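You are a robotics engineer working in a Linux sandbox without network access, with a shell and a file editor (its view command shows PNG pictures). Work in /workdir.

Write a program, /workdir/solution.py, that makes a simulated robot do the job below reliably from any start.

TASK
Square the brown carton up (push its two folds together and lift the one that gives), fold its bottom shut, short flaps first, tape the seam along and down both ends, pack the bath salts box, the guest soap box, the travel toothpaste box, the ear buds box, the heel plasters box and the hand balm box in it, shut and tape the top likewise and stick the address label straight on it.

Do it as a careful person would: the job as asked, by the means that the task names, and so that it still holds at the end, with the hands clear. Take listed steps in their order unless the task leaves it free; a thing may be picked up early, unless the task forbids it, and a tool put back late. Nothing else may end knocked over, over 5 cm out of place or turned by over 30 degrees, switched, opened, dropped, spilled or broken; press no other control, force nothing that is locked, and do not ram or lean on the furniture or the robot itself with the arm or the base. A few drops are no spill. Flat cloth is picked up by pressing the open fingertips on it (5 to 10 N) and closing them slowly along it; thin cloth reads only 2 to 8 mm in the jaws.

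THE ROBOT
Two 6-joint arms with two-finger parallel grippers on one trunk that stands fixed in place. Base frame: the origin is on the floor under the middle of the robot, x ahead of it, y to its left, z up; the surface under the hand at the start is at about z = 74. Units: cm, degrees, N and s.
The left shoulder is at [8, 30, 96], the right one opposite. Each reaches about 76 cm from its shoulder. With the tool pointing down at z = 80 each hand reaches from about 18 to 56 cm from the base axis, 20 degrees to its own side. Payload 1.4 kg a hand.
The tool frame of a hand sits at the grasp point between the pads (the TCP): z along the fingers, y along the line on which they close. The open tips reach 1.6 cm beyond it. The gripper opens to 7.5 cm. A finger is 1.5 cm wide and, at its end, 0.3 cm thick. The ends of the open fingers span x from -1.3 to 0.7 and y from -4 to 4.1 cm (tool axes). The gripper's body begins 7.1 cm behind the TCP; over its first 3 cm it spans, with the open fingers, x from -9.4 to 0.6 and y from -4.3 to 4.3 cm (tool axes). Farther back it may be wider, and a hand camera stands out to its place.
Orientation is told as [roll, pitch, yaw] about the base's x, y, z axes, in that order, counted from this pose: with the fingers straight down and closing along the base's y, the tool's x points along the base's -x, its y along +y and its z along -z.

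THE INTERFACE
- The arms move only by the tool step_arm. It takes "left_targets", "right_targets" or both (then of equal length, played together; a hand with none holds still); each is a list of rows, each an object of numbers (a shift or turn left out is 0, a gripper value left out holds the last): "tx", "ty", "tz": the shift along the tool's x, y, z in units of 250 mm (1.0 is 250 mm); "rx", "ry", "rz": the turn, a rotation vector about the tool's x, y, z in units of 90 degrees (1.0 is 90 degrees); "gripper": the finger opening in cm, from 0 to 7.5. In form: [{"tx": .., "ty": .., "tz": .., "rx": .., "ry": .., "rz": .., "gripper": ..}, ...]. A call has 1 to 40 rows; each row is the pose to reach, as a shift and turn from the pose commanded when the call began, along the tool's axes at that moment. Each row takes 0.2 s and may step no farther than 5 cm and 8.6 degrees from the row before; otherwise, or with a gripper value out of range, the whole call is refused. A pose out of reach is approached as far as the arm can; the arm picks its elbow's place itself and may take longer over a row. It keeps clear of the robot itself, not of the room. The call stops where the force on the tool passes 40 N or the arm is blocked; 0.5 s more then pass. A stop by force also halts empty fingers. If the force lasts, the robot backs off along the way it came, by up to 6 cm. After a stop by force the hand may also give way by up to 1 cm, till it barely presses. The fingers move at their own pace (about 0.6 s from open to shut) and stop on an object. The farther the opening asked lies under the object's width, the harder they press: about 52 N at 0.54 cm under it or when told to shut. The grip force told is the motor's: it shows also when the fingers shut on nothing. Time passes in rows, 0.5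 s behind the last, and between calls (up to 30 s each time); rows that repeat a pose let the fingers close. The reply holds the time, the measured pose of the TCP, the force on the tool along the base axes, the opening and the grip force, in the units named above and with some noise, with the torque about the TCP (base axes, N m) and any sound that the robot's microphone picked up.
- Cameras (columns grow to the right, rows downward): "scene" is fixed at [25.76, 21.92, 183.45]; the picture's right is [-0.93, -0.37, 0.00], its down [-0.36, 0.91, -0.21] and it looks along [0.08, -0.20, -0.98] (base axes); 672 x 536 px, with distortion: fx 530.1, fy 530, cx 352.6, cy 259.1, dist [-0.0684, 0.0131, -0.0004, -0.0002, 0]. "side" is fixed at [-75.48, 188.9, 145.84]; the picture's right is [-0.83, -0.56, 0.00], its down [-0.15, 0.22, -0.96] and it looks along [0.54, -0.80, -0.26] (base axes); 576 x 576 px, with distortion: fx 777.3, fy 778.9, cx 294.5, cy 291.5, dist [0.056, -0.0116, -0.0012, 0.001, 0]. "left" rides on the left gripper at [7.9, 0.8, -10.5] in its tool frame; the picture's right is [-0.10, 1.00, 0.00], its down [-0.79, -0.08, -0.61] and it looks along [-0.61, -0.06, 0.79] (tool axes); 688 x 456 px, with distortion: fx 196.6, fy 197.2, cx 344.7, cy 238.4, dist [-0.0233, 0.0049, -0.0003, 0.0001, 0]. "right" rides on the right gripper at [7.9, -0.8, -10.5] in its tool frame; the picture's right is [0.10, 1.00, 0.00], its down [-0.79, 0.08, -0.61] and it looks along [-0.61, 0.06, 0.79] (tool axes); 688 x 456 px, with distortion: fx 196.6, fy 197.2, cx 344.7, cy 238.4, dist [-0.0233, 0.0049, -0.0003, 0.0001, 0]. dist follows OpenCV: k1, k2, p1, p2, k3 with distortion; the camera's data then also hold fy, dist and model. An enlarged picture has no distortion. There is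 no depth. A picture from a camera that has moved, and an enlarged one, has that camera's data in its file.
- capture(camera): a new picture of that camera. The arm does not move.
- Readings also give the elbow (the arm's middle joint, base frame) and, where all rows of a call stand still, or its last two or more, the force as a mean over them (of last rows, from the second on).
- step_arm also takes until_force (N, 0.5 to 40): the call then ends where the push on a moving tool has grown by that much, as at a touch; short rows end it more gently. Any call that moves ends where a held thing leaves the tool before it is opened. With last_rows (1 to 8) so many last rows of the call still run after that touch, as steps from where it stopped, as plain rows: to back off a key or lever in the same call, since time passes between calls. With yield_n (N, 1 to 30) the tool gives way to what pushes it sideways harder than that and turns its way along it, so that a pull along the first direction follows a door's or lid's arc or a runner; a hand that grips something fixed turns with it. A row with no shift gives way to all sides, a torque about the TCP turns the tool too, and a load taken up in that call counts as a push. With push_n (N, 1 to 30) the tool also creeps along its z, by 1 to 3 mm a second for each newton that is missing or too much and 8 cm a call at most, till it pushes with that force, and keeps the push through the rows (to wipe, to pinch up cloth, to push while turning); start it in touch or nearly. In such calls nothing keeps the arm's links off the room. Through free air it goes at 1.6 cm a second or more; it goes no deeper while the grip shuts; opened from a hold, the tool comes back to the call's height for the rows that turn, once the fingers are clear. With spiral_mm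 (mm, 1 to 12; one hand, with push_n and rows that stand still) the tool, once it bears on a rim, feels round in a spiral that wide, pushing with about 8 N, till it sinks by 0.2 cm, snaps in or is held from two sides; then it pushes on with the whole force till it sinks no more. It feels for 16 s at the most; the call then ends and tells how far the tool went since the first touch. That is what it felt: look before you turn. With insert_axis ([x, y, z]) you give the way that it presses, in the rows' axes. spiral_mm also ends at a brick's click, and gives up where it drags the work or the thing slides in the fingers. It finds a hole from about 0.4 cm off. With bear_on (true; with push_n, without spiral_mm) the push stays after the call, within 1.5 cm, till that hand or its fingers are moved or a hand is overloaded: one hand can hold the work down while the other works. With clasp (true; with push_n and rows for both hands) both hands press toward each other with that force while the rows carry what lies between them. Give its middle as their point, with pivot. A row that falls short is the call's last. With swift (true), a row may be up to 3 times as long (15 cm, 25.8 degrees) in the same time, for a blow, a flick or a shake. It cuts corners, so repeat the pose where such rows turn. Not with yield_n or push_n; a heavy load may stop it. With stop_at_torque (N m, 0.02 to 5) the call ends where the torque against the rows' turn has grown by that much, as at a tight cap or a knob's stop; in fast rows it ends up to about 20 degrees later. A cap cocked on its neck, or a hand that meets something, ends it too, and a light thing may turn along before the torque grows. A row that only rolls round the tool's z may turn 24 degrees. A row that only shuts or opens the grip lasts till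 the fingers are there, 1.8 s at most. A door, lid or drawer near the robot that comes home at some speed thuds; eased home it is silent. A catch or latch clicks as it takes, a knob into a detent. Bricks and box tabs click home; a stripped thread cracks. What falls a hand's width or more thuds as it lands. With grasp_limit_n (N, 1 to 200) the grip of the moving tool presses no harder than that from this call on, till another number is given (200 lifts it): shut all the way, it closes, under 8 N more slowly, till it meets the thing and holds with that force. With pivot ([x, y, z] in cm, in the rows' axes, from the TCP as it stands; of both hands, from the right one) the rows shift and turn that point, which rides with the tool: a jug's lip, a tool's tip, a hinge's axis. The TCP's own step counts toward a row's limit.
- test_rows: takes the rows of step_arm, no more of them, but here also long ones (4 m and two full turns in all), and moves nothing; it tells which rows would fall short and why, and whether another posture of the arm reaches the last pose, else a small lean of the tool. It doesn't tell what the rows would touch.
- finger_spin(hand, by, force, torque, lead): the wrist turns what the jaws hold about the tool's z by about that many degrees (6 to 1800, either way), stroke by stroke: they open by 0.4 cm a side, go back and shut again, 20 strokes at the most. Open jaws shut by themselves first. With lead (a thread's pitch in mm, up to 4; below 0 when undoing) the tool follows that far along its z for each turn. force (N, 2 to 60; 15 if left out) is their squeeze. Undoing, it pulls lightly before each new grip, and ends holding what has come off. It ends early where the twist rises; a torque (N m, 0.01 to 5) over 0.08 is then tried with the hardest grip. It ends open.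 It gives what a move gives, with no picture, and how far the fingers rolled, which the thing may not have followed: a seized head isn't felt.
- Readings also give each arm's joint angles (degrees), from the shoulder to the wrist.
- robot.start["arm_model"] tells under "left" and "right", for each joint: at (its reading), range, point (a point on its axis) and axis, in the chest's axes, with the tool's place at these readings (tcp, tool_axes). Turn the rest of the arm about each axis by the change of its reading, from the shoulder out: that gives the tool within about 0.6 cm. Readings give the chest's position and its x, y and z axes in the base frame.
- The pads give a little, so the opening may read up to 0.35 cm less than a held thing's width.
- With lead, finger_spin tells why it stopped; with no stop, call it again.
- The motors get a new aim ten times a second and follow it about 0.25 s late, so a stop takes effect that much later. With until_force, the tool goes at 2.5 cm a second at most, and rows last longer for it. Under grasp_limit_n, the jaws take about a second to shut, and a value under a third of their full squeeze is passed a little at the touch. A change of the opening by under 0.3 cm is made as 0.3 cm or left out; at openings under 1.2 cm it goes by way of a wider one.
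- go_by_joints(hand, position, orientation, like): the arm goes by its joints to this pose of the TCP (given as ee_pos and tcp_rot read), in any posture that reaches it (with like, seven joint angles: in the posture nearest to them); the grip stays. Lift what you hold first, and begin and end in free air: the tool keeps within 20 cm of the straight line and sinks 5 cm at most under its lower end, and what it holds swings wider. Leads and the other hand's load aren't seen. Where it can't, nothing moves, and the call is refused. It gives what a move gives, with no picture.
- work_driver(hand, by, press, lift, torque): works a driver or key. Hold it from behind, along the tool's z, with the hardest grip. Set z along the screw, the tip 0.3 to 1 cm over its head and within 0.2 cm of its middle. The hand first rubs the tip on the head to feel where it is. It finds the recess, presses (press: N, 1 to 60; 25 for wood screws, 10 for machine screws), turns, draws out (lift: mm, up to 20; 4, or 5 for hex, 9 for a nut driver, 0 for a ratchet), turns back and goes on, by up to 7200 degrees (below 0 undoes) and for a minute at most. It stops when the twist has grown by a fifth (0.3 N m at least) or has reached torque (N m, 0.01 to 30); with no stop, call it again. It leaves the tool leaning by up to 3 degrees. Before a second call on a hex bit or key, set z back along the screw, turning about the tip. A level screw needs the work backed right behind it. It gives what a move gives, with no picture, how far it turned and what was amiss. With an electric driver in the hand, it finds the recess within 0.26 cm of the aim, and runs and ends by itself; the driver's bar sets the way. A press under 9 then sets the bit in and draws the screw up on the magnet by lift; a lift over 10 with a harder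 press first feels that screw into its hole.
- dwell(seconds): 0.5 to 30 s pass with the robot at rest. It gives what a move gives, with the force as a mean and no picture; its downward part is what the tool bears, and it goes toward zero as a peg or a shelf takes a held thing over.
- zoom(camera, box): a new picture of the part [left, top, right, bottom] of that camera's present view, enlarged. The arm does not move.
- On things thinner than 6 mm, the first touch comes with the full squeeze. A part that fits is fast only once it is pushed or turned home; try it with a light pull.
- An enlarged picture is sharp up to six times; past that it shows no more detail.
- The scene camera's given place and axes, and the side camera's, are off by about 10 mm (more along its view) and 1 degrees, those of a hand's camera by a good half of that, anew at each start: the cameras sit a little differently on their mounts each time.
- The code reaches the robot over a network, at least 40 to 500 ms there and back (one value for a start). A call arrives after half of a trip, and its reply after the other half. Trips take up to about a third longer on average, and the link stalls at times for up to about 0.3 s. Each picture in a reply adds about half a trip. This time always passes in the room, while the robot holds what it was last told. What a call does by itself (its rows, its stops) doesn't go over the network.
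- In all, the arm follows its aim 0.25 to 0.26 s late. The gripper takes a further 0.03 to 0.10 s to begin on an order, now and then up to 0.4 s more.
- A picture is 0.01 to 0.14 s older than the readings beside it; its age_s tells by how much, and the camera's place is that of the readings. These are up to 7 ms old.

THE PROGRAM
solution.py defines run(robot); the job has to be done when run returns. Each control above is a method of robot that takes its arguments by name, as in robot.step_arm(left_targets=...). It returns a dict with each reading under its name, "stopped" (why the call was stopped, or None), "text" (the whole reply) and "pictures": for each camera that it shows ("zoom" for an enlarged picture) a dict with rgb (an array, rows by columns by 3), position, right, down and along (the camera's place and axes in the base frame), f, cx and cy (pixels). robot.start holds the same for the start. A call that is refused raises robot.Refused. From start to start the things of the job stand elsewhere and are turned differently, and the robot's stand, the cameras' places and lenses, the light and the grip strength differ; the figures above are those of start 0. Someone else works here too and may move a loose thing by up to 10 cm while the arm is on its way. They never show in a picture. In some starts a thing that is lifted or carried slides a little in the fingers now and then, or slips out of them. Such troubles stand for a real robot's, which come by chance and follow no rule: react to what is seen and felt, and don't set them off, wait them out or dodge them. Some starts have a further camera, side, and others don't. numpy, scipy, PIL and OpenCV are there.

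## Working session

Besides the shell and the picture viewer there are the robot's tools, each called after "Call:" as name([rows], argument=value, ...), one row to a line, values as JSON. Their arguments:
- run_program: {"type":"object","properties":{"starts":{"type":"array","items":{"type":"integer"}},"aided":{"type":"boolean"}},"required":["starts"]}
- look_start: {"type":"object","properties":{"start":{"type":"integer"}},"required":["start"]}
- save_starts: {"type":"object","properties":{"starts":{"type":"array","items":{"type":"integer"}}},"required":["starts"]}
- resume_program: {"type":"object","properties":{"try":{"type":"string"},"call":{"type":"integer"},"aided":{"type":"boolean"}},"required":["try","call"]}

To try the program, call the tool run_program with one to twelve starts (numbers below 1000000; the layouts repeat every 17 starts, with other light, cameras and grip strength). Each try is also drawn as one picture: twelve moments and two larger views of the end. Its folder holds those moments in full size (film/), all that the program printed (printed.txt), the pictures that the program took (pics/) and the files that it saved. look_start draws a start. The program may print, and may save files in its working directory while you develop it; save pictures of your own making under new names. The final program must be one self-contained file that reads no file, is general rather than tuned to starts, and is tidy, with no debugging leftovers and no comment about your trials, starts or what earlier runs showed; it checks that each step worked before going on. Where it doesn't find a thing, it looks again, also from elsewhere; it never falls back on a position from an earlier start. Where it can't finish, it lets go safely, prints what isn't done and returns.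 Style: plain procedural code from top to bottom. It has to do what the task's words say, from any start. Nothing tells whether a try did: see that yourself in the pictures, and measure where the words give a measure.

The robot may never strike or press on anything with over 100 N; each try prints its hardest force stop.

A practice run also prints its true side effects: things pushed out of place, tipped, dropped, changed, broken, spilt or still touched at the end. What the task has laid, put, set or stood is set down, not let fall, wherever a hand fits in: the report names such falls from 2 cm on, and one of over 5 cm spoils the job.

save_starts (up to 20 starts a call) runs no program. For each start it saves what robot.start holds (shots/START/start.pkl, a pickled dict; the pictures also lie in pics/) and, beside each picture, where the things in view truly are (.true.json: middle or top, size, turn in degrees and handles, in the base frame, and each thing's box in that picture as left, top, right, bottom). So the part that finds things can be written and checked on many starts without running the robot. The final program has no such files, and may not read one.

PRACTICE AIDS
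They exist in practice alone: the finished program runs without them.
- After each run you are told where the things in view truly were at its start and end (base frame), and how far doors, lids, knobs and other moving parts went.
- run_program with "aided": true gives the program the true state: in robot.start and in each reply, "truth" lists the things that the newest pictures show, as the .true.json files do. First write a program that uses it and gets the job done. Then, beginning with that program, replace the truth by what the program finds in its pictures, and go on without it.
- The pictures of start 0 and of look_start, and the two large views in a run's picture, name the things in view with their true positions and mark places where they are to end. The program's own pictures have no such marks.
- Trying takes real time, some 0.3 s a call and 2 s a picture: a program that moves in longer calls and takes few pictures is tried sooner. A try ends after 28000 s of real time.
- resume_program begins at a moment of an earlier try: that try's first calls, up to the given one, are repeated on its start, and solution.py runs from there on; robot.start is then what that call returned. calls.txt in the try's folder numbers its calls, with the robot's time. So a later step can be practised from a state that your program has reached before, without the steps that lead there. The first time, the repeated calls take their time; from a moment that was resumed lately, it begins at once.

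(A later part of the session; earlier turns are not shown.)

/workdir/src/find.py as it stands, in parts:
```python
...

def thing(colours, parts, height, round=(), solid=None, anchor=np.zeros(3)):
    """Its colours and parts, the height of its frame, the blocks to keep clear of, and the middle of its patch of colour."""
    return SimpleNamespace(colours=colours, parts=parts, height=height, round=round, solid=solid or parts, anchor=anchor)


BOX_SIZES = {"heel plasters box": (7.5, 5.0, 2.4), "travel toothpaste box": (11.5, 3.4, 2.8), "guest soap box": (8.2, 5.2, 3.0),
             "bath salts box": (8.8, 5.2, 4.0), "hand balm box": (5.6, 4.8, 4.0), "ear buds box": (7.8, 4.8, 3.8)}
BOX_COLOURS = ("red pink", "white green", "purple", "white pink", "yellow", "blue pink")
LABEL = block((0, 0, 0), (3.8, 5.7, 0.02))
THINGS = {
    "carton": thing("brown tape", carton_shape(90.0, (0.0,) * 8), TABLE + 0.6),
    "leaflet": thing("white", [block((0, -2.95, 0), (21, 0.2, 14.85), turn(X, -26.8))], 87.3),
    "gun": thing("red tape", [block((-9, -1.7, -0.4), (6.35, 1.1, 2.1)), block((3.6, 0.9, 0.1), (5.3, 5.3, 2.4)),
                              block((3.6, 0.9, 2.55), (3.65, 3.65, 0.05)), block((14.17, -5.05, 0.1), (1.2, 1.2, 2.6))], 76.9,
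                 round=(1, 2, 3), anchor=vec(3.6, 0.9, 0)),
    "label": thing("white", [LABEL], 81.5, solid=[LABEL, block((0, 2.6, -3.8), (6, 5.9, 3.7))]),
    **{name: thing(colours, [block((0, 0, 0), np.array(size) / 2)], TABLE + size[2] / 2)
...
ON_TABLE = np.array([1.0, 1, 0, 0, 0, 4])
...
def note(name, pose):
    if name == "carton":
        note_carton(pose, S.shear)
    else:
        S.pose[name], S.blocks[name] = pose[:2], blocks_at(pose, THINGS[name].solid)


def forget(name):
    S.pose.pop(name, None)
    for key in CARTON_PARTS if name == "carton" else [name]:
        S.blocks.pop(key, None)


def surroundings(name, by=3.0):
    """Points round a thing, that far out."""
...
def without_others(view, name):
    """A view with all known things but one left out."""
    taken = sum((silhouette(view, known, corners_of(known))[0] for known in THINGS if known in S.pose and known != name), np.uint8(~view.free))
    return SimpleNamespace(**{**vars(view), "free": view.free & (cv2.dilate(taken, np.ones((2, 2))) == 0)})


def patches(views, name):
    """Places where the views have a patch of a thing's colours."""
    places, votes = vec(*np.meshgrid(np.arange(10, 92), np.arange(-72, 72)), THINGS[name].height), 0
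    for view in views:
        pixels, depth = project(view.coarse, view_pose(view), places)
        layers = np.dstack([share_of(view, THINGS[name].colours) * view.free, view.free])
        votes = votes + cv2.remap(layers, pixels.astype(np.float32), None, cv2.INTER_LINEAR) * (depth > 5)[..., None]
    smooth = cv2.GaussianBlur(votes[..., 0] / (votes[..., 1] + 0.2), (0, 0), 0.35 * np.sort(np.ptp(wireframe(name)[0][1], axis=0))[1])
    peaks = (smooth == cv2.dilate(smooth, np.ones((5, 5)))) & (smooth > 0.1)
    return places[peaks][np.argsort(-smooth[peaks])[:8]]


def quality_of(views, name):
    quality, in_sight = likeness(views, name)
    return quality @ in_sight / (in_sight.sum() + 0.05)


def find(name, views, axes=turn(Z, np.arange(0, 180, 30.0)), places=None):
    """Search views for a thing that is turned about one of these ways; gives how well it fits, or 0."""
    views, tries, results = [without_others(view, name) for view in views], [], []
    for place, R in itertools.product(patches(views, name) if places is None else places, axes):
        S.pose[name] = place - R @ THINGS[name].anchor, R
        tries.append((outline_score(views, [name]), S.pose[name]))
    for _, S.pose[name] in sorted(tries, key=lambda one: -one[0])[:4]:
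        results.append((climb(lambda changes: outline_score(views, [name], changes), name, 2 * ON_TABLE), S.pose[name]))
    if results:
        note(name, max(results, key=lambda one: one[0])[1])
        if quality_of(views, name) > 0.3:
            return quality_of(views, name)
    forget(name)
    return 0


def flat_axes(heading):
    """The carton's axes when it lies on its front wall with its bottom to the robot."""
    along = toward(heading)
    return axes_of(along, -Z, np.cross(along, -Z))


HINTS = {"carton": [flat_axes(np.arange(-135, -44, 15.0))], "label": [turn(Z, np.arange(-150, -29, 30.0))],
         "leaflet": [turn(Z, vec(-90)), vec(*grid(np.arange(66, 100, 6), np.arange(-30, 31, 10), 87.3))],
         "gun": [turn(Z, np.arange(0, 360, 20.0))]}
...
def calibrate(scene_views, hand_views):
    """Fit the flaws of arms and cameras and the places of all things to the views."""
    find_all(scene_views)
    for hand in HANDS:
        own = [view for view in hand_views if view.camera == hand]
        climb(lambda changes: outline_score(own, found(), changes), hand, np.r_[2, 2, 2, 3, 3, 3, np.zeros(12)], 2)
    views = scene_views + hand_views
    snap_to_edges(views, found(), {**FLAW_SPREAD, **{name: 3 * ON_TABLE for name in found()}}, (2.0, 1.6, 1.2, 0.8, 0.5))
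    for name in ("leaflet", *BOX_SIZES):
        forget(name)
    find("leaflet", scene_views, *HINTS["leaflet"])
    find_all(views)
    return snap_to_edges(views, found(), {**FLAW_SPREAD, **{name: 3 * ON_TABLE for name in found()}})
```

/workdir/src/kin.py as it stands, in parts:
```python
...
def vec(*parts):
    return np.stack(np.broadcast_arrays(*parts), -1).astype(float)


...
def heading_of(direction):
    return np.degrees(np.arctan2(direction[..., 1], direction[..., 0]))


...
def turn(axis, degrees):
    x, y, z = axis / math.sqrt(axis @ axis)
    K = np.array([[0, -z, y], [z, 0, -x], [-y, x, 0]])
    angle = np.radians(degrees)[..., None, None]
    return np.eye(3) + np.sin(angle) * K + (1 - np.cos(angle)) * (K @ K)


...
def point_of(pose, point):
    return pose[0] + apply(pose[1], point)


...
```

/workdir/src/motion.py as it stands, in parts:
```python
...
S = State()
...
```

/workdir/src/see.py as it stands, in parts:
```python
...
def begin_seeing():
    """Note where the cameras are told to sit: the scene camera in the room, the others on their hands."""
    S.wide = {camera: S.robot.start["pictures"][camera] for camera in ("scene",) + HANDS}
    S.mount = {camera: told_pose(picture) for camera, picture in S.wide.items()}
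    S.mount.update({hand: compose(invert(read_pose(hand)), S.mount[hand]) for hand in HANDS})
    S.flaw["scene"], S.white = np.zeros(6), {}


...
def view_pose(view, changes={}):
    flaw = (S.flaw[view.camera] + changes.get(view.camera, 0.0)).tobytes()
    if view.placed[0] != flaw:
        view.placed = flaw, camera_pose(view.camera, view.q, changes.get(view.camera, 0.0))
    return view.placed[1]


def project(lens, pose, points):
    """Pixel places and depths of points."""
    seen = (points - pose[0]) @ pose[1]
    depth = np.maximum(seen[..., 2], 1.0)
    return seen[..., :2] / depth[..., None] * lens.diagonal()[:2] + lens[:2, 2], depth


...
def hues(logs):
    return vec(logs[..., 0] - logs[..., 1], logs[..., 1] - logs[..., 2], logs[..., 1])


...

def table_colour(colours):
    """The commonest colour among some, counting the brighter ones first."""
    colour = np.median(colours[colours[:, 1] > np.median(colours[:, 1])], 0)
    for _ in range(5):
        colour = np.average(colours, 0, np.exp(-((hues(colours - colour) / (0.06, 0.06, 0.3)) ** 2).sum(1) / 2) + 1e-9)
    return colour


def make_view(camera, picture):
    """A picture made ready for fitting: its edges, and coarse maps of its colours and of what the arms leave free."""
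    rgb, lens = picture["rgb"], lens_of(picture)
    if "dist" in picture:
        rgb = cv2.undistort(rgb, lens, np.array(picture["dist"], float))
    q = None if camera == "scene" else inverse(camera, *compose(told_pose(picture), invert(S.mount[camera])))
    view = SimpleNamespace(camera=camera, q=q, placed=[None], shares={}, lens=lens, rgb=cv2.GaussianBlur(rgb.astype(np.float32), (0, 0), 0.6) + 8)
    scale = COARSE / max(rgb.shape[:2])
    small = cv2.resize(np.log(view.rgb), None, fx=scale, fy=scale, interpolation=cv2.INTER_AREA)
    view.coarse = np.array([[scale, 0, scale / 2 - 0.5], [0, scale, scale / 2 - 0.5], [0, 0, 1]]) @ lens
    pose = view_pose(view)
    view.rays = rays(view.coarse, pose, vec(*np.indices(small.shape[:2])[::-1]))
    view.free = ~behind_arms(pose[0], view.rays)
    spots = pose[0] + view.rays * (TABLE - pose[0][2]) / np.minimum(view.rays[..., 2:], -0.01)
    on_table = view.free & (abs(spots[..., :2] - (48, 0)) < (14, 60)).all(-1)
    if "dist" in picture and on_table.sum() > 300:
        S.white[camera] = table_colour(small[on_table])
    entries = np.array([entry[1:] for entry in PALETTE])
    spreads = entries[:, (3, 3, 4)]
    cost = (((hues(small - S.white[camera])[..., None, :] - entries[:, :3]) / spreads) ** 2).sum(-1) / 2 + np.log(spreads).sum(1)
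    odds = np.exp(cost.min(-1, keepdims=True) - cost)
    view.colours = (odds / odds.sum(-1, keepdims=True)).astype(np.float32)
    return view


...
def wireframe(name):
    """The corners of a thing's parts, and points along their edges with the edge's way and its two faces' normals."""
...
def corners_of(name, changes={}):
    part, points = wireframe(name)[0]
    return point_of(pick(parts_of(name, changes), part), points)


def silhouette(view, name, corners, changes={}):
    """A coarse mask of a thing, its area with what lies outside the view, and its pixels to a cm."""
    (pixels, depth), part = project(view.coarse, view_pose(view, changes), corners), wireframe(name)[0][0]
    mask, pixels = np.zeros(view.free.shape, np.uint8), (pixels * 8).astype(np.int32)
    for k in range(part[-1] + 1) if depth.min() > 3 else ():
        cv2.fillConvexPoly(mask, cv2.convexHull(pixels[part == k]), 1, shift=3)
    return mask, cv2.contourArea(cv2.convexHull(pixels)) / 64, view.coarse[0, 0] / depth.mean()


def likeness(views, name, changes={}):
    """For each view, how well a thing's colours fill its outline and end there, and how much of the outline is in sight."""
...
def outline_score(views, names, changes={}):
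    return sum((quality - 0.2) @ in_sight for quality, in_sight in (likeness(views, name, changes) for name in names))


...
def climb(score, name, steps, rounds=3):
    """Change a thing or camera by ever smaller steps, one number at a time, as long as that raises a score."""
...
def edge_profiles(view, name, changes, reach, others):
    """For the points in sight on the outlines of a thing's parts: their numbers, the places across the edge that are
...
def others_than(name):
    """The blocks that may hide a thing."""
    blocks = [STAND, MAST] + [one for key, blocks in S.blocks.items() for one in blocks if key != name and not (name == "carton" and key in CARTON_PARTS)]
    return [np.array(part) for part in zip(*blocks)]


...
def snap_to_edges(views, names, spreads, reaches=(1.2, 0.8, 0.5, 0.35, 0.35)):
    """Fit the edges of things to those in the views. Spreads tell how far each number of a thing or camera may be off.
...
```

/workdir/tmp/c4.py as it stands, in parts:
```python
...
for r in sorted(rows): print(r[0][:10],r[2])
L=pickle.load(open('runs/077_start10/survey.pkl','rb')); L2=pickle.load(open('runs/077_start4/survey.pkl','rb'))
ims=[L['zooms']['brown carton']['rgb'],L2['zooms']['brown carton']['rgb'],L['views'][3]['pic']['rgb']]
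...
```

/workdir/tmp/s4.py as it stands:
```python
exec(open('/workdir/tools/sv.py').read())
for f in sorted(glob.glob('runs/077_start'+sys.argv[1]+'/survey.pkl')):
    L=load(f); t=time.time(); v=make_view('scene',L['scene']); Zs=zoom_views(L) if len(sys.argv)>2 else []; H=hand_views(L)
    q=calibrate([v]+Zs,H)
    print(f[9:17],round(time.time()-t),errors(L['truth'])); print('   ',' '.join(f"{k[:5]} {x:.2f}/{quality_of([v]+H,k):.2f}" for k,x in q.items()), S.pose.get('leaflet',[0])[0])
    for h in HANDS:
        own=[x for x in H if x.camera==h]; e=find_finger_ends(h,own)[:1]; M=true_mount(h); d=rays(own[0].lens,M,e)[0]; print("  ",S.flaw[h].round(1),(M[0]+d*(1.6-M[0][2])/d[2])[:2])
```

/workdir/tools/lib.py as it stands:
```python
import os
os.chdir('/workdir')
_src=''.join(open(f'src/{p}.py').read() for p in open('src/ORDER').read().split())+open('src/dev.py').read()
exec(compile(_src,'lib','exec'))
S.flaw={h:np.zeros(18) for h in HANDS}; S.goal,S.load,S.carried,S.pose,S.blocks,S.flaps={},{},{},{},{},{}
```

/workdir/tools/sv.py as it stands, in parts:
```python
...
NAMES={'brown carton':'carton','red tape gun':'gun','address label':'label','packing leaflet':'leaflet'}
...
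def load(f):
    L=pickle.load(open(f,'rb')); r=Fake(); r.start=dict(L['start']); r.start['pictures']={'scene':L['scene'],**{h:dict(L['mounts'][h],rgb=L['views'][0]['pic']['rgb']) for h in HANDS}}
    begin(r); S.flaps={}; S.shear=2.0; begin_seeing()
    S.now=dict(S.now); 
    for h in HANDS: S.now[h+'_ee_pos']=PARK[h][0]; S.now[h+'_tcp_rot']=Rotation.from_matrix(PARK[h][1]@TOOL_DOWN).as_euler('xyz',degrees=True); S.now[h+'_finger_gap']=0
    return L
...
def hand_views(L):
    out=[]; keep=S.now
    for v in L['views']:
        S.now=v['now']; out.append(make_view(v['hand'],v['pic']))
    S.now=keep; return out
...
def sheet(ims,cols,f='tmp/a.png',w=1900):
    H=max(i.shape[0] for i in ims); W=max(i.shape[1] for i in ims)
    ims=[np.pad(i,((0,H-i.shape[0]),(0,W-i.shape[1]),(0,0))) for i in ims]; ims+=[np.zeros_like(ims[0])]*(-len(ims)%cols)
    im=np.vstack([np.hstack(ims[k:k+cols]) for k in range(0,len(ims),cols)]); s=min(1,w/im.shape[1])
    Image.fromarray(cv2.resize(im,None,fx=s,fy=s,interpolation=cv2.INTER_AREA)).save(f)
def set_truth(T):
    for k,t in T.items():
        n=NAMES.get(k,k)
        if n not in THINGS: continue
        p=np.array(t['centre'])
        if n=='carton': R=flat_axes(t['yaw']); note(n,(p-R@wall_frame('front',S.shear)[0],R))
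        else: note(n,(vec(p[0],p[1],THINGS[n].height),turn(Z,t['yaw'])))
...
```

```bash
cd /workdir && python3 - <<'E'
s=open('src/find.py').read()
a=s.index('def find(name'); b=s.index('def flat_axes')
s=s[:a]+'''def find(name, views, axes=turn(Z, np.arange(0, 180, 30.0)), places=None):
    """Search views for a thing that is turned about one of these ways; gives how well it fits, or 0."""
    views, tries, results = [without_others(view, name) for view in views], [], [(0, None)]
    for place, R in itertools.product(patches(views, name) if places is None else places, axes):
        S.pose[name] = place - R @ THINGS[name].anchor, R
        tries.append((outline_score(views, [name]), S.pose[name]))
    for _, S.pose[name] in sorted(tries, key=lambda one: -one[0])[:4]:
        climb(lambda changes: outline_score(views, [name], changes), name, 2 * ON_TABLE)
        if quality_of(views, name) > 0.3:
            edges = snap_to_edges(views, [name], {name: 3 * ON_TABLE})[name]
            results.append(((quality_of(views, name) + edges) * (edges > 0.4), S.pose[name]))
    fit, pose = max(results, key=lambda one: one[0])
    forget(name)
    if fit:
        note(name, pose)
    return fit


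'''+s[b:]
s=s.replace('"leaflet": thing("white"','"leaflet": thing("white brown tape"')
s=s.replace('''    for name in ("leaflet", *BOX_SIZES):
        forget(name)
    find("leaflet", scene_views, *HINTS["leaflet"])
''','''    for name in ("leaflet", *BOX_SIZES):
        forget(name)
''')
open('src/find.py','w').write(s)
E
sed -i 's/^    for h in HANDS:$/    for h in []:/' tmp/s4.py; python3 tmp/s4.py '*' 2>&1 | sed 's/  */ /g'
```

```text
start0/s 14 bath 0.1,0.1,-0 | carto 0.2,-0.0,0 | ear b 0.1,0.0,0 | guest 0.1,0.1,-0 | gun 0.2,-0.1,-0 | hand -0.0,-0.1,1 | heel 0.1,0.2,0 | label 0.2,0.2,1 | trave 0.1,0.0,0
 carto 0.95/0.88 leafl 0.90/0.54 gun 0.75/0.55 label 0.93/0.86 heel 0.89/0.65 trave 0.81/0.47 guest 0.93/0.66 bath 0.83/0.53 hand 0.94/0.59 ear b 0.93/0.62 [81.55 -6.25 87.3 ]
start10/ 14 bath 45.3,-41.9,17 | carto 0.1,0.0,0 | ear b 0.1,-0.1,-0 | guest 0.1,0.3,0 | gun 0.1,-0.1,0 | hand 0.1,-0.2,1 | heel -0.1,0.2,-1 | label 0.2,0.2,0 | leafl 0.8,0.1,0 | trave 0.2,0.1,0
 carto 0.90/0.89 leafl 0.75/0.53 gun 0.71/0.45 label 0.85/0.76 heel 0.83/0.73 trave 0.71/0.51 guest 0.84/0.64 bath 0.17/0.41 hand 0.82/0.67 ear b 0.89/0.57 [72.57 -1.23 87.3 ]
start12/ 13 bath -0.2,0.2,-0 | carto -0.1,0.0,0 | ear b 0.0,0.0,1 | guest -0.1,0.2,0 | gun 0.0,-0.0,0 | hand 0.1,-0.0,-0 | heel -0.1,0.1,0 | label -0.0,0.3,2 | trave 0.1,0.2,1
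 carto 0.89/0.89 leafl 0.84/0.47 gun 0.76/0.47 label 0.90/0.84 heel 0.92/0.68 trave 0.84/0.43 guest 0.87/0.40 bath 0.82/0.56 hand 0.93/0.64 ear b 0.90/0.47 [88.52 0.15 87.3 ]
start14/ 13 bath 0.1,-0.1,1 | carto 0.0,-0.2,0 | ear b 0.2,-0.2,1 | guest 0.1,-0.2,1 | gun 0.1,-0.0,-1 | hand 0.1,-0.3,0 | heel 0.0,-0.2,-0 | label -0.0,-0.2,0 | trave 8.9,-11.0,-18
 carto 0.90/0.85 leafl 0.72/0.44 gun 0.78/0.38 label 0.95/0.43 heel 0.84/0.72 trave 0.38/0.39 guest 0.85/0.66 bath 0.84/0.48 hand 0.91/0.64 ear b 0.92/0.44 [87.45 -5.45 87.3 ]
start4/s 13 bath 43.4,-17.5,-58 | carto 0.2,0.1,-0 | ear b 0.2,-0.1,-1 | guest 0.1,0.2,-0 | gun 0.1,0.1,-2 | hand 0.1,-0.1,1 | heel 0.2,0.1,0 | label 0.3,0.2,0 | trave 0.3,0.1,-0
 carto 0.95/0.86 leafl 0.88/0.31 gun 0.83/0.35 label 0.87/0.64 heel 0.95/0.75 trave 0.92/0.57 guest 0.90/0.68 bath 0.52/0.24 hand 0.92/0.66 ear b 0.91/0.58 [86.57 3.87 87.3 ]
start5/s 13 bath -0.1,0.3,1 | carto -0.1,0.2,-0 | ear b 0.1,-0.0,0 | guest -0.0,0.2,-0 | gun 0.2,0.2,-1 | hand 0.1,0.1,-0 | heel -0.1,0.4,1 | label 0.0,0.2,0 | trave MISSING
 carto 0.91/0.90 leafl 0.89/0.52 gun 0.81/0.46 label 0.96/0.85 heel 0.84/0.73 guest 0.94/0.70 bath 0.89/0.58 hand 0.88/0.67 ear b 0.88/0.68 [ 88.54 -10.71 87.3 ]
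```

```bash
cd /workdir && cat >> tools/sv.py <<'E'
COL={'table':(150,150,120),'floor':(160,110,100),'dark':(30,30,30),'white':(255,255,255),'brown':(150,90,20),'tape':(255,130,0),'red':(255,0,0),'pink':(255,130,180),'purple':(150,0,200),'blue':(0,60,255),'yellow':(255,255,0),'green':(0,200,0)}
def cmap(v,s=3.7):
    im=(v.colours@np.array([COL[e[0]] for e in PALETTE],np.float32)); im[~v.free]=im[~v.free]*0.3+(0,90,90)
    return cv2.resize(im.astype(np.uint8),None,fx=s,fy=s,interpolation=cv2.INTER_NEAREST)
E
cat > tmp/s12.py <<'E'
exec(open('/workdir/tools/sv.py').read())
L=load('runs/077_start4/survey.pkl'); v=make_view('scene',L['scene']); H=hand_views(L); calibrate([v],H)
for n in ('bath salts box','travel toothpaste box'): forget(n)
V=[without_others(x,'bath salts box') for x in [v]+H]
print(patches(V,'bath salts box').round(0).tolist(), L['truth']['bath salts box']['centre'])
set_truth(L['truth']); print(likeness(V,'bath salts box').round(2))
sheet([cmap(x,2.8) for x in V[:16]],4)
E
python3 tmp/s12.py
```

```text
[[35.0, 44.0, 76.0], [31.0, 47.0, 76.0], [86.0, 23.0, 76.0], [79.0, 6.0, 76.0], [79.0, 22.0, 76.0], [80.0, -15.0, 76.0], [19.0, 0.0, 76.0], [67.0, -72.0, 76.0]] [36.9, 39.8, 76.0]
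[[ 0.62  0.79  0.    0.79  0.19  0.04  0.27  0.    0.    0.18 -0.2   0.35 -0.26 -0.09  0.    0.68  0.14]
 [ 0.57  0.1   0.    0.34  0.52  1.    0.71  0.    0.    0.07  0.34  0.05  0.09  0.72  0.    0.2   0.12]]
```

View /workdir/tmp/a.png

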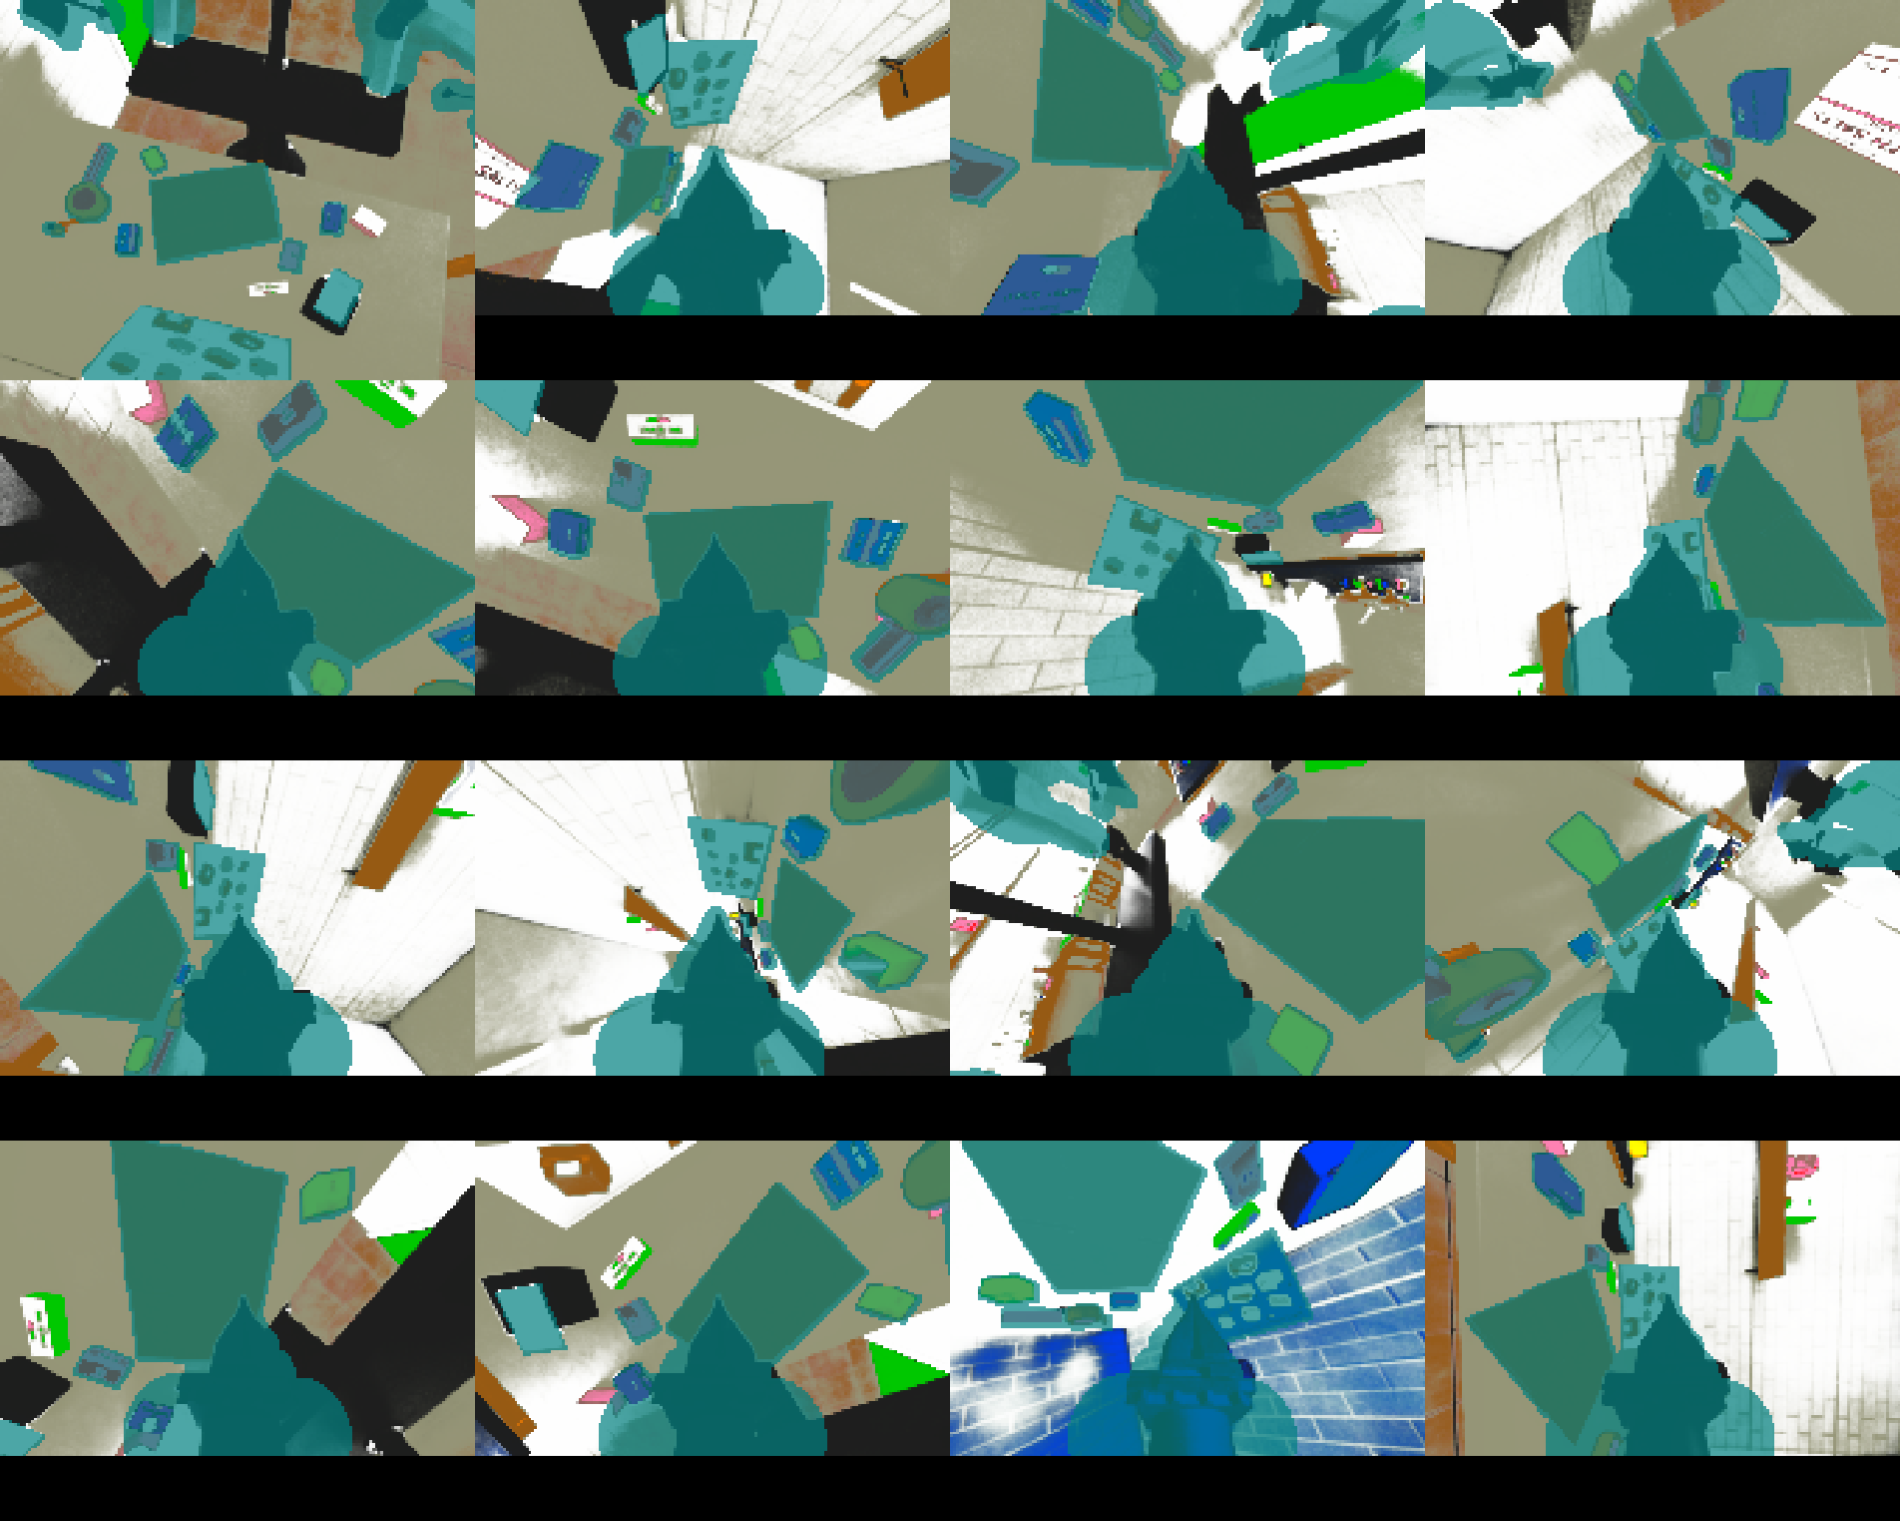

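```bash
cd /workdir && cat > tmp/s13.py <<'E'
exec(open('/workdir/tools/sv.py').read())
for n in (4,10,0):
  L=load(f'runs/077_start{n}/survey.pkl'); v=make_view('scene',L['scene']); print('scene',hues(S.white['scene'])); out=[]
  for x in L['views']:
    S.now=x['now']; w=make_view(x['hand'],x['pic']); g=np.log(np.median(w.rgb[400:450,330:360].reshape(-1,3),0)); out.append(np.r_[hues(S.white[x['hand']]),g[1]])
  print(np.array(out).T.round(2))
E
python3 tmp/s13.py
```

```text
scene [0.14 0.29 5.05]
[[0.11 0.12 0.11 0.11 0.11 0.11 0.12 0.11 0.08 0.08 0.09 0.07 0.07 0.22 0.07 0.08]
 [0.27 0.29 0.27 0.29 0.27 0.27 0.3  0.28 0.24 0.24 0.26 0.23 0.23 0.4  0.23 0.25]
 [5.21 5.09 5.22 5.22 5.19 5.22 5.15 5.2  5.14 5.19 5.09 5.26 5.1  4.85 5.22 5.12]
 [3.88 3.89 3.95 4.46 4.11 3.71 3.86 4.18 3.87 4.16 3.85 4.01 3.81 4.05 4.29 3.73]]
scene [0.12 0.24 5.21]
[[0.11 0.12 0.12 0.12 0.12 0.12 0.12 0.12 0.13 0.13 0.14 0.13 0.13 0.13 0.12 0.13]
 [0.23 0.25 0.24 0.25 0.25 0.24 0.25 0.24 0.26 0.27 0.28 0.27 0.27 0.27 0.25 0.27]
 [5.09 4.97 5.04 5.01 4.96 5.1  5.11 5.11 5.01 5.06 4.96 5.   5.02 5.05 5.1  5.13]
 [3.71 3.67 3.85 3.99 3.73 3.55 3.68 3.73 3.57 4.06 3.58 3.72 3.66 3.67 3.83 3.64]]
scene [0.11 0.27 5.33]
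[[0.12 0.12 0.12 0.11 0.11 0.12 0.13 0.12 0.12 0.13 0.12 0.11 0.11 0.11 0.11 0.12]
 [0.27 0.27 0.28 0.27 0.26 0.27 0.29 0.27 0.29 0.28 0.3  0.28 0.28 0.29 0.28 0.29]
 [5.   4.75 4.87 4.87 4.94 5.01 4.86 4.85 5.03 4.92 4.91 4.99 5.19 5.06 5.16 5.01]
 [3.5  3.46 3.42 3.74 3.57 3.27 3.33 3.42 3.55 3.64 3.6  3.59 3.73 3.61 4.08 3.17]]
```

```bash
cd /workdir && python3 - <<'E'
s=open('src/see.py').read()
a=s.index('def table_colour'); b=s.index('def make_view')
s=s[:a]+'''def table_colour(colours, guess):
    """The commonest colour near a guess, or the guess if there is little of it."""
    colour = np.median(colours[colours[:, 1] > np.median(colours[:, 1])], 0) if guess is None else guess
    for _ in range(5):
        weights = np.exp(-((hues(colours - colour) / (0.04, 0.04, 0.3)) ** 2).sum(1) / 2) + 1e-9
        if weights.sum() < 100:
            break
        colour = np.average(colours, 0, weights)
    return colour


'''+s[b:]
s=s.replace('''    if "dist" in picture and on_table.sum() > 300:
        S.white[camera] = table_colour(small[on_table])
''','''    if "dist" in picture:
        S.white[camera] = table_colour(small[on_table], S.white.get(camera, S.white.get("scene")))
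''')
s=s.replace("if depth.min() > 3 else ():","if depth.max() > 3 else ():")
open('src/see.py','w').write(s)
s=open('src/find.py').read()
s=s.replace('''    smooth = cv2.GaussianBlur(votes[..., 0] / (votes[..., 1] + 0.2), (0, 0), 0.35 * np.sort(np.ptp(wireframe(name)[0][1], axis=0))[1])
    peaks = (smooth == cv2.dilate(smooth, np.ones((5, 5)))) & (smooth > 0.1)
    return places[peaks][np.argsort(-smooth[peaks])[:8]]
''','''    size = np.sort(np.ptp(wireframe(name)[0][1], axis=0))[1]
    near, wide = (cv2.GaussianBlur(votes[..., 0] / (votes[..., 1] + 0.2), (0, 0), width * size) for width in (0.35, 1.0))
    peaks = (near - wide == cv2.dilate(near - wide, np.ones((5, 5)))) & (near - wide > 0.04)
    return places[peaks][np.argsort((wide - near)[peaks])[:6]]
''')
s=s.replace('''    for place, R in itertools.product(patches(views, name) if places is None else places, axes):
''','''    places = patches(views, name) if places is None else places
    for place, R in itertools.product([*places, *([point_of(S.former[name], THINGS[name].anchor)] if name in S.former else [])], axes):
''')
s=s.replace('''    S.pose.pop(name, None)
''','''    if name in S.pose:
        S.former[name] = S.pose.pop(name)
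''')
s=s.replace('''    forget(name)
    if fit:
        note(name, pose)
''','''    S.pose.pop(name, None)
    if fit:
        note(name, pose)
    else:
        forget(name)
''')
s=s.replace("if quality_of(views, name) > 0.3:","if quality_of(views, name) > 0.2:").replace("(edges > 0.4)","(edges > 0.5)")
open('src/find.py','w').write(s)
s=open('src/see.py').read()
s=s.replace('S.flaw["scene"], S.white = np.zeros(6), {}','S.flaw["scene"], S.white, S.former = np.zeros(6), {}, {}')
open('src/see.py','w').write(s)
E
python3 tmp/s4.py '*' 2>&1 | sed 's/  */ /g'
```

```text
start0/s 12 bath 0.5,-0.0,-1 | carto MISSING | ear b 0.4,-0.4,-0 | guest 0.2,0.1,-0 | gun 0.2,-0.5,-1 | hand -0.1,-0.4,0 | heel 0.7,0.2,-1 | label 0.8,-0.1,0 | trave 0.5,-0.3,0
 leafl 0.76/0.48 gun 0.64/0.42 label 0.85/0.81 heel 0.88/0.65 trave 0.79/0.48 guest 0.80/0.65 bath 0.73/0.53 hand 0.75/0.58 ear b 0.85/0.62 [81.84 -6.7 87.3 ]
start10/ 11 bath 0.1,0.3,-0 | carto 0.1,0.0,0 | ear b 0.2,-0.1,-0 | guest 0.1,0.3,0 | gun 0.2,-0.1,1 | hand 0.1,-0.1,1 | heel -0.1,0.3,-1 | label 0.2,0.3,0 | leafl 0.8,0.1,0 | trave 0.2,0.1,0
 carto 0.90/0.89 leafl 0.76/0.53 gun 0.69/0.45 label 0.85/0.75 heel 0.84/0.73 trave 0.71/0.51 guest 0.84/0.64 bath 0.74/0.45 hand 0.81/0.67 ear b 0.89/0.57 [72.59 -1.21 87.3 ]
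start12/ 12 bath -0.2,0.2,-0 | carto -0.1,0.0,0 | ear b 0.0,0.0,1 | guest -0.1,0.2,0 | gun 0.0,-0.0,0 | hand 0.1,-0.0,-0 | heel -0.1,0.1,0 | label -0.1,0.3,2 | trave 0.1,0.2,1
 carto 0.90/0.88 leafl 0.85/0.41 gun 0.76/0.48 label 0.89/0.84 heel 0.93/0.68 trave 0.84/0.41 guest 0.86/0.38 bath 0.83/0.58 hand 0.93/0.61 ear b 0.90/0.47 [88.52 0.15 87.3 ]
start14/ 12 bath 0.1,-0.1,1 | carto 0.0,-0.2,0 | ear b 0.2,-0.2,1 | guest 0.1,-0.2,1 | gun 0.1,-0.0,-1 | hand 0.1,-0.3,0 | heel 0.0,-0.2,-0 | label -0.0,-0.2,0 | trave MISSING
 carto 0.90/0.88 leafl 0.73/0.50 gun 0.79/0.45 label 0.95/0.85 heel 0.84/0.72 guest 0.85/0.66 bath 0.84/0.48 hand 0.91/0.65 ear b 0.92/0.42 [87.45 -5.45 87.3 ]
start4/s 14 bath 0.0,0.5,-0 | carto MISSING | ear b 0.2,-0.3,0 | guest 0.0,0.3,-1 | gun 0.0,-0.3,-1 | hand 0.0,-0.3,0 | heel 0.1,0.1,0 | label 0.3,0.3,0 | trave 0.3,0.1,-0
 leafl 0.87/0.38 gun 0.85/0.41 label 0.88/0.79 heel 0.96/0.76 trave 0.92/0.68 guest 0.94/0.68 bath 0.88/0.24 hand 0.94/0.69 ear b 0.93/0.58 [86.49 3.88 87.3 ]
start5/s 14 bath -0.1,0.3,1 | carto -0.1,0.2,-0 | ear b 0.1,-0.0,0 | guest -0.0,0.2,-0 | gun 0.2,0.2,-1 | hand 0.1,0.1,-0 | heel -0.1,0.4,0 | label 0.0,0.2,0 | trave 0.0,0.2,-0
 carto 0.91/0.90 leafl 0.92/0.52 gun 0.82/0.46 label 0.96/0.85 heel 0.84/0.73 trave 0.74/0.40 guest 0.94/0.70 bath 0.90/0.58 hand 0.89/0.67 ear b 0.88/0.68 [ 88.55 -10.7 87.3 ]
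```

```bash
cd /workdir && cat > tmp/s14.py <<'E'
exec(open('/workdir/tools/sv.py').read())
_s=snap_to_edges
def snap_to_edges(views,names,*a):
    q0=quality_of(views,names[0]); r=_s(views,names,*a)
    if len(names)==1 and names[0].startswith(sys.argv[2]): print(len(views),names[0],S.pose[names[0]][0],heading_of(S.pose[names[0]][1][:,0]).round(),round(q0,2),r)
    return r
_p=patches
def patches(views,name):
    r=_p(views,name)
    if name.startswith(sys.argv[2]): print('patches',r[:,:2].tolist())
    return r
L=load(f'runs/077_start{sys.argv[1]}/survey.pkl'); v=make_view('scene',L['scene']); H=hand_views(L); calibrate([v],H)
print([(k,t['centre'],t['yaw']) for k,t in L['truth'].items() if NAMES.get(k,k).startswith(sys.argv[2])])
E
python3 tmp/s14.py 4 carton; python3 tmp/s14.py 14 trav
```

```text
patches [[42.0, 71.0], [46.0, 6.0], [57.0, -15.0], [36.0, 1.0], [47.0, -20.0], [57.0, -43.0]]
1 carton [38.99 -3.38 74.6 ] -155.0 0.45 {'carton': 0.27380952380952384}
1 carton [ 50.06 -13.43  74.6 ] -140.0 0.39 {'carton': 0.13095238095238096}
1 carton [48.6   0.94 74.6 ] -154.0 0.43 {'carton': 0.31547619047619047}
1 carton [ 45.79 -13.72  74.6 ] -154.0 0.45 {'carton': 0.27380952380952384}
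patches [[45.0, 7.0], [56.0, -15.0], [45.0, -21.0], [35.0, 2.0], [43.0, 71.0], [74.0, 69.0]]
17 carton [47.44  1.25 74.6 ] -155.0 0.46 {'carton': 0.3085148514851485}
17 carton [52.6  -9.62 74.6 ] -154.0 0.45 {'carton': 0.27269060104881}
17 carton [47.31  1.18 74.6 ] -154.0 0.46 {'carton': 0.28764940239043824}
17 carton [52.6  -9.62 74.6 ] -154.0 0.45 {'carton': 0.27144583165525576}
[('brown carton', [41.7, 0.3, 74.2], -63.0)]
patches [[37.0, 38.0], [37.0, 41.0], [70.0, 10.0], [72.0, 3.0]]
1 travel toothpaste box [36.32 37.96 75.4 ] 82.0 0.56 {'travel toothpaste box': 0.34782608695652173}
1 travel toothpaste box [36.32 37.96 75.4 ] 82.0 0.56 {'travel toothpaste box': 0.34782608695652173}
1 travel toothpaste box [36.32 37.96 75.4 ] 82.0 0.56 {'travel toothpaste box': 0.34782608695652173}
1 travel toothpaste box [37.93 40.45 75.4 ] 69.0 0.54 {'travel toothpaste box': 0.3695652173913043}
patches [[70.0, 10.0], [72.0, 3.0]]
1 travel toothpaste box [76.02  2.8  75.4 ] -0.0 0.35 {'travel toothpaste box': 0.4}
1 travel toothpaste box [74.41  1.47 75.4 ] 150.0 0.24 {'travel toothpaste box': 0.22580645161290322}
1 travel toothpaste box [74.29 10.69 75.4 ] 6.0 0.29 {'travel toothpaste box': 0.25}
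1 travel toothpaste box [72.39  3.73 75.4 ] 26.0 0.22 {'travel toothpaste box': 0.11764705882352941}
patches [[73.0, 3.0], [71.0, 11.0], [36.0, 43.0], [36.0, 48.0], [35.0, 56.0], [15.0, 7.0]]
17 travel toothpaste box [36.21 44.36 75.4 ] 86.0 0.41 {'travel toothpaste box': 0.32}
17 travel toothpaste box [36.17 46.12 75.4 ] 83.0 0.43 {'travel toothpaste box': 0.3403361344537815}
17 travel toothpaste box [36.33 45.34 75.4 ] 87.0 0.42 {'travel toothpaste box': 0.32098765432098764}
17 travel toothpaste box [36.33 45.34 75.4 ] 87.0 0.42 {'travel toothpaste box': 0.32098765432098764}
patches [[73.0, 3.0], [71.0, 11.0], [36.0, 54.0], [33.0, 41.0], [44.0, 42.0], [15.0, 7.0]]
17 travel toothpaste box [71.17  6.75 75.4 ] 100.0 0.44 {'travel toothpaste box': 0.48742138364779874}
17 travel toothpaste box [71.54  6.73 75.4 ] 106.0 0.45 {'travel toothpaste box': 0.487012987012987}
17 travel toothpaste box [71.17  6.75 75.4 ] 100.0 0.44 {'travel toothpaste box': 0.48742138364779874}
17 travel toothpaste box [71.54  6.73 75.4 ] 106.0 0.45 {'travel toothpaste box': 0.487012987012987}
[('travel toothpaste box', [71.0, 6.9, 75.4], -80.0)]
```

```bash
cd /workdir && python3 - <<'E'
s=open('src/find.py').read()
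s=s.replace('''def thing(colours, parts, height, round=(), solid=None, anchor=np.zeros(3)):
    """Its colours and parts, the height of its frame, the blocks to keep clear of, and the middle of its patch of colour."""
    return SimpleNamespace(colours=colours, parts=parts, height=height, round=round, solid=solid or parts, anchor=anchor)''','''def thing(colours, parts, height, width=5.0, round=(), solid=None, anchor=np.zeros(3)):
    """Its colours and parts, the height of its frame, the width and middle of its patch of colour, and the blocks to keep clear of."""
    return SimpleNamespace(colours=colours, parts=parts, height=height, width=width, round=round, solid=solid or parts, anchor=anchor)''')
s=s.replace("TABLE + 0.6),","TABLE + 0.62, 25),").replace("], 76.9,\n","], 76.9, 10,\n").replace("[LABEL], 81.5,","[LABEL], 81.5, 8,")
s=s.replace("    size = np.sort(np.ptp(wireframe(name)[0][1], axis=0))[1]\n","").replace("width * size) for width in","k * THINGS[name].width) for k in")
open('src/find.py','w').write(s)
E
cat > tmp/s15.py <<'E'
exec(open('/workdir/tools/sv.py').read())
L=load(f'runs/077_start14/survey.pkl'); v=make_view('scene',L['scene']); H=hand_views(L); calibrate([v],H)
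n='travel toothpaste box'; note(n,(vec(71.1,6.8,75.4),turn(Z,-80))); V=[without_others(x,n) for x in [v]+H]; print(snap_to_edges(V,[n],{n:3*ON_TABLE})); M,miss=S.debug; ims=[]; i0=0
for (i,_),(k,f,nr,sc,tot) in M.items():
    m=miss[i0:i0+len(k)]; i0+=len(k); ok=abs(m)<1.2*np.hypot(EDGE_ERROR,PIXEL_ERROR/sc); print(i,tot,len(k),ok.sum(),end=' | ')
    if tot>5:
        u=project(V[i].lens,view_pose(V[i]),corners_of(n))[0]; c=u.mean(0); r=np.ptp(u,axis=0).max()*0.8; s=150/r; A=np.array([[s,0,150-s*c[0]],[0,s,150-s*c[1]]])
        im=cv2.warpAffine(np.clip(V[i].rgb-8,0,255).astype(np.uint8),A,(300,300),flags=cv2.INTER_CUBIC)
        for p in edge_profiles(V[i],n,{},0.35,others_than(n))[1][:,12]: cv2.circle(im,tuple((A@np.r_[p,1]).astype(int)),1,(255,0,0),-1)
        for p,o in zip(f,ok): cv2.circle(im,tuple((A@np.r_[p,1]).astype(int)),1,(0,255,0) if o else (0,0,255),-1)
        ims.append(im)
sheet(ims,6)
E
python3 tmp/s15.py
```

```text
{'travel toothpaste box': 0.484375}
0 36 36 22 | 1 22 12 7 | 2 0 0 0 | 3 18 8 8 | 4 12 12 8 | 5 26 17 10 | 6 22 11 8 | 7 13 4 4 | 8 20 10 10 | 9 20 13 13 | 10 0 0 0 | 11 21 14 14 | 12 0 0 0 | 13 36 28 17 | 14 26 18 18 | 15 21 11 9 | 16 17 7 7 | 
```

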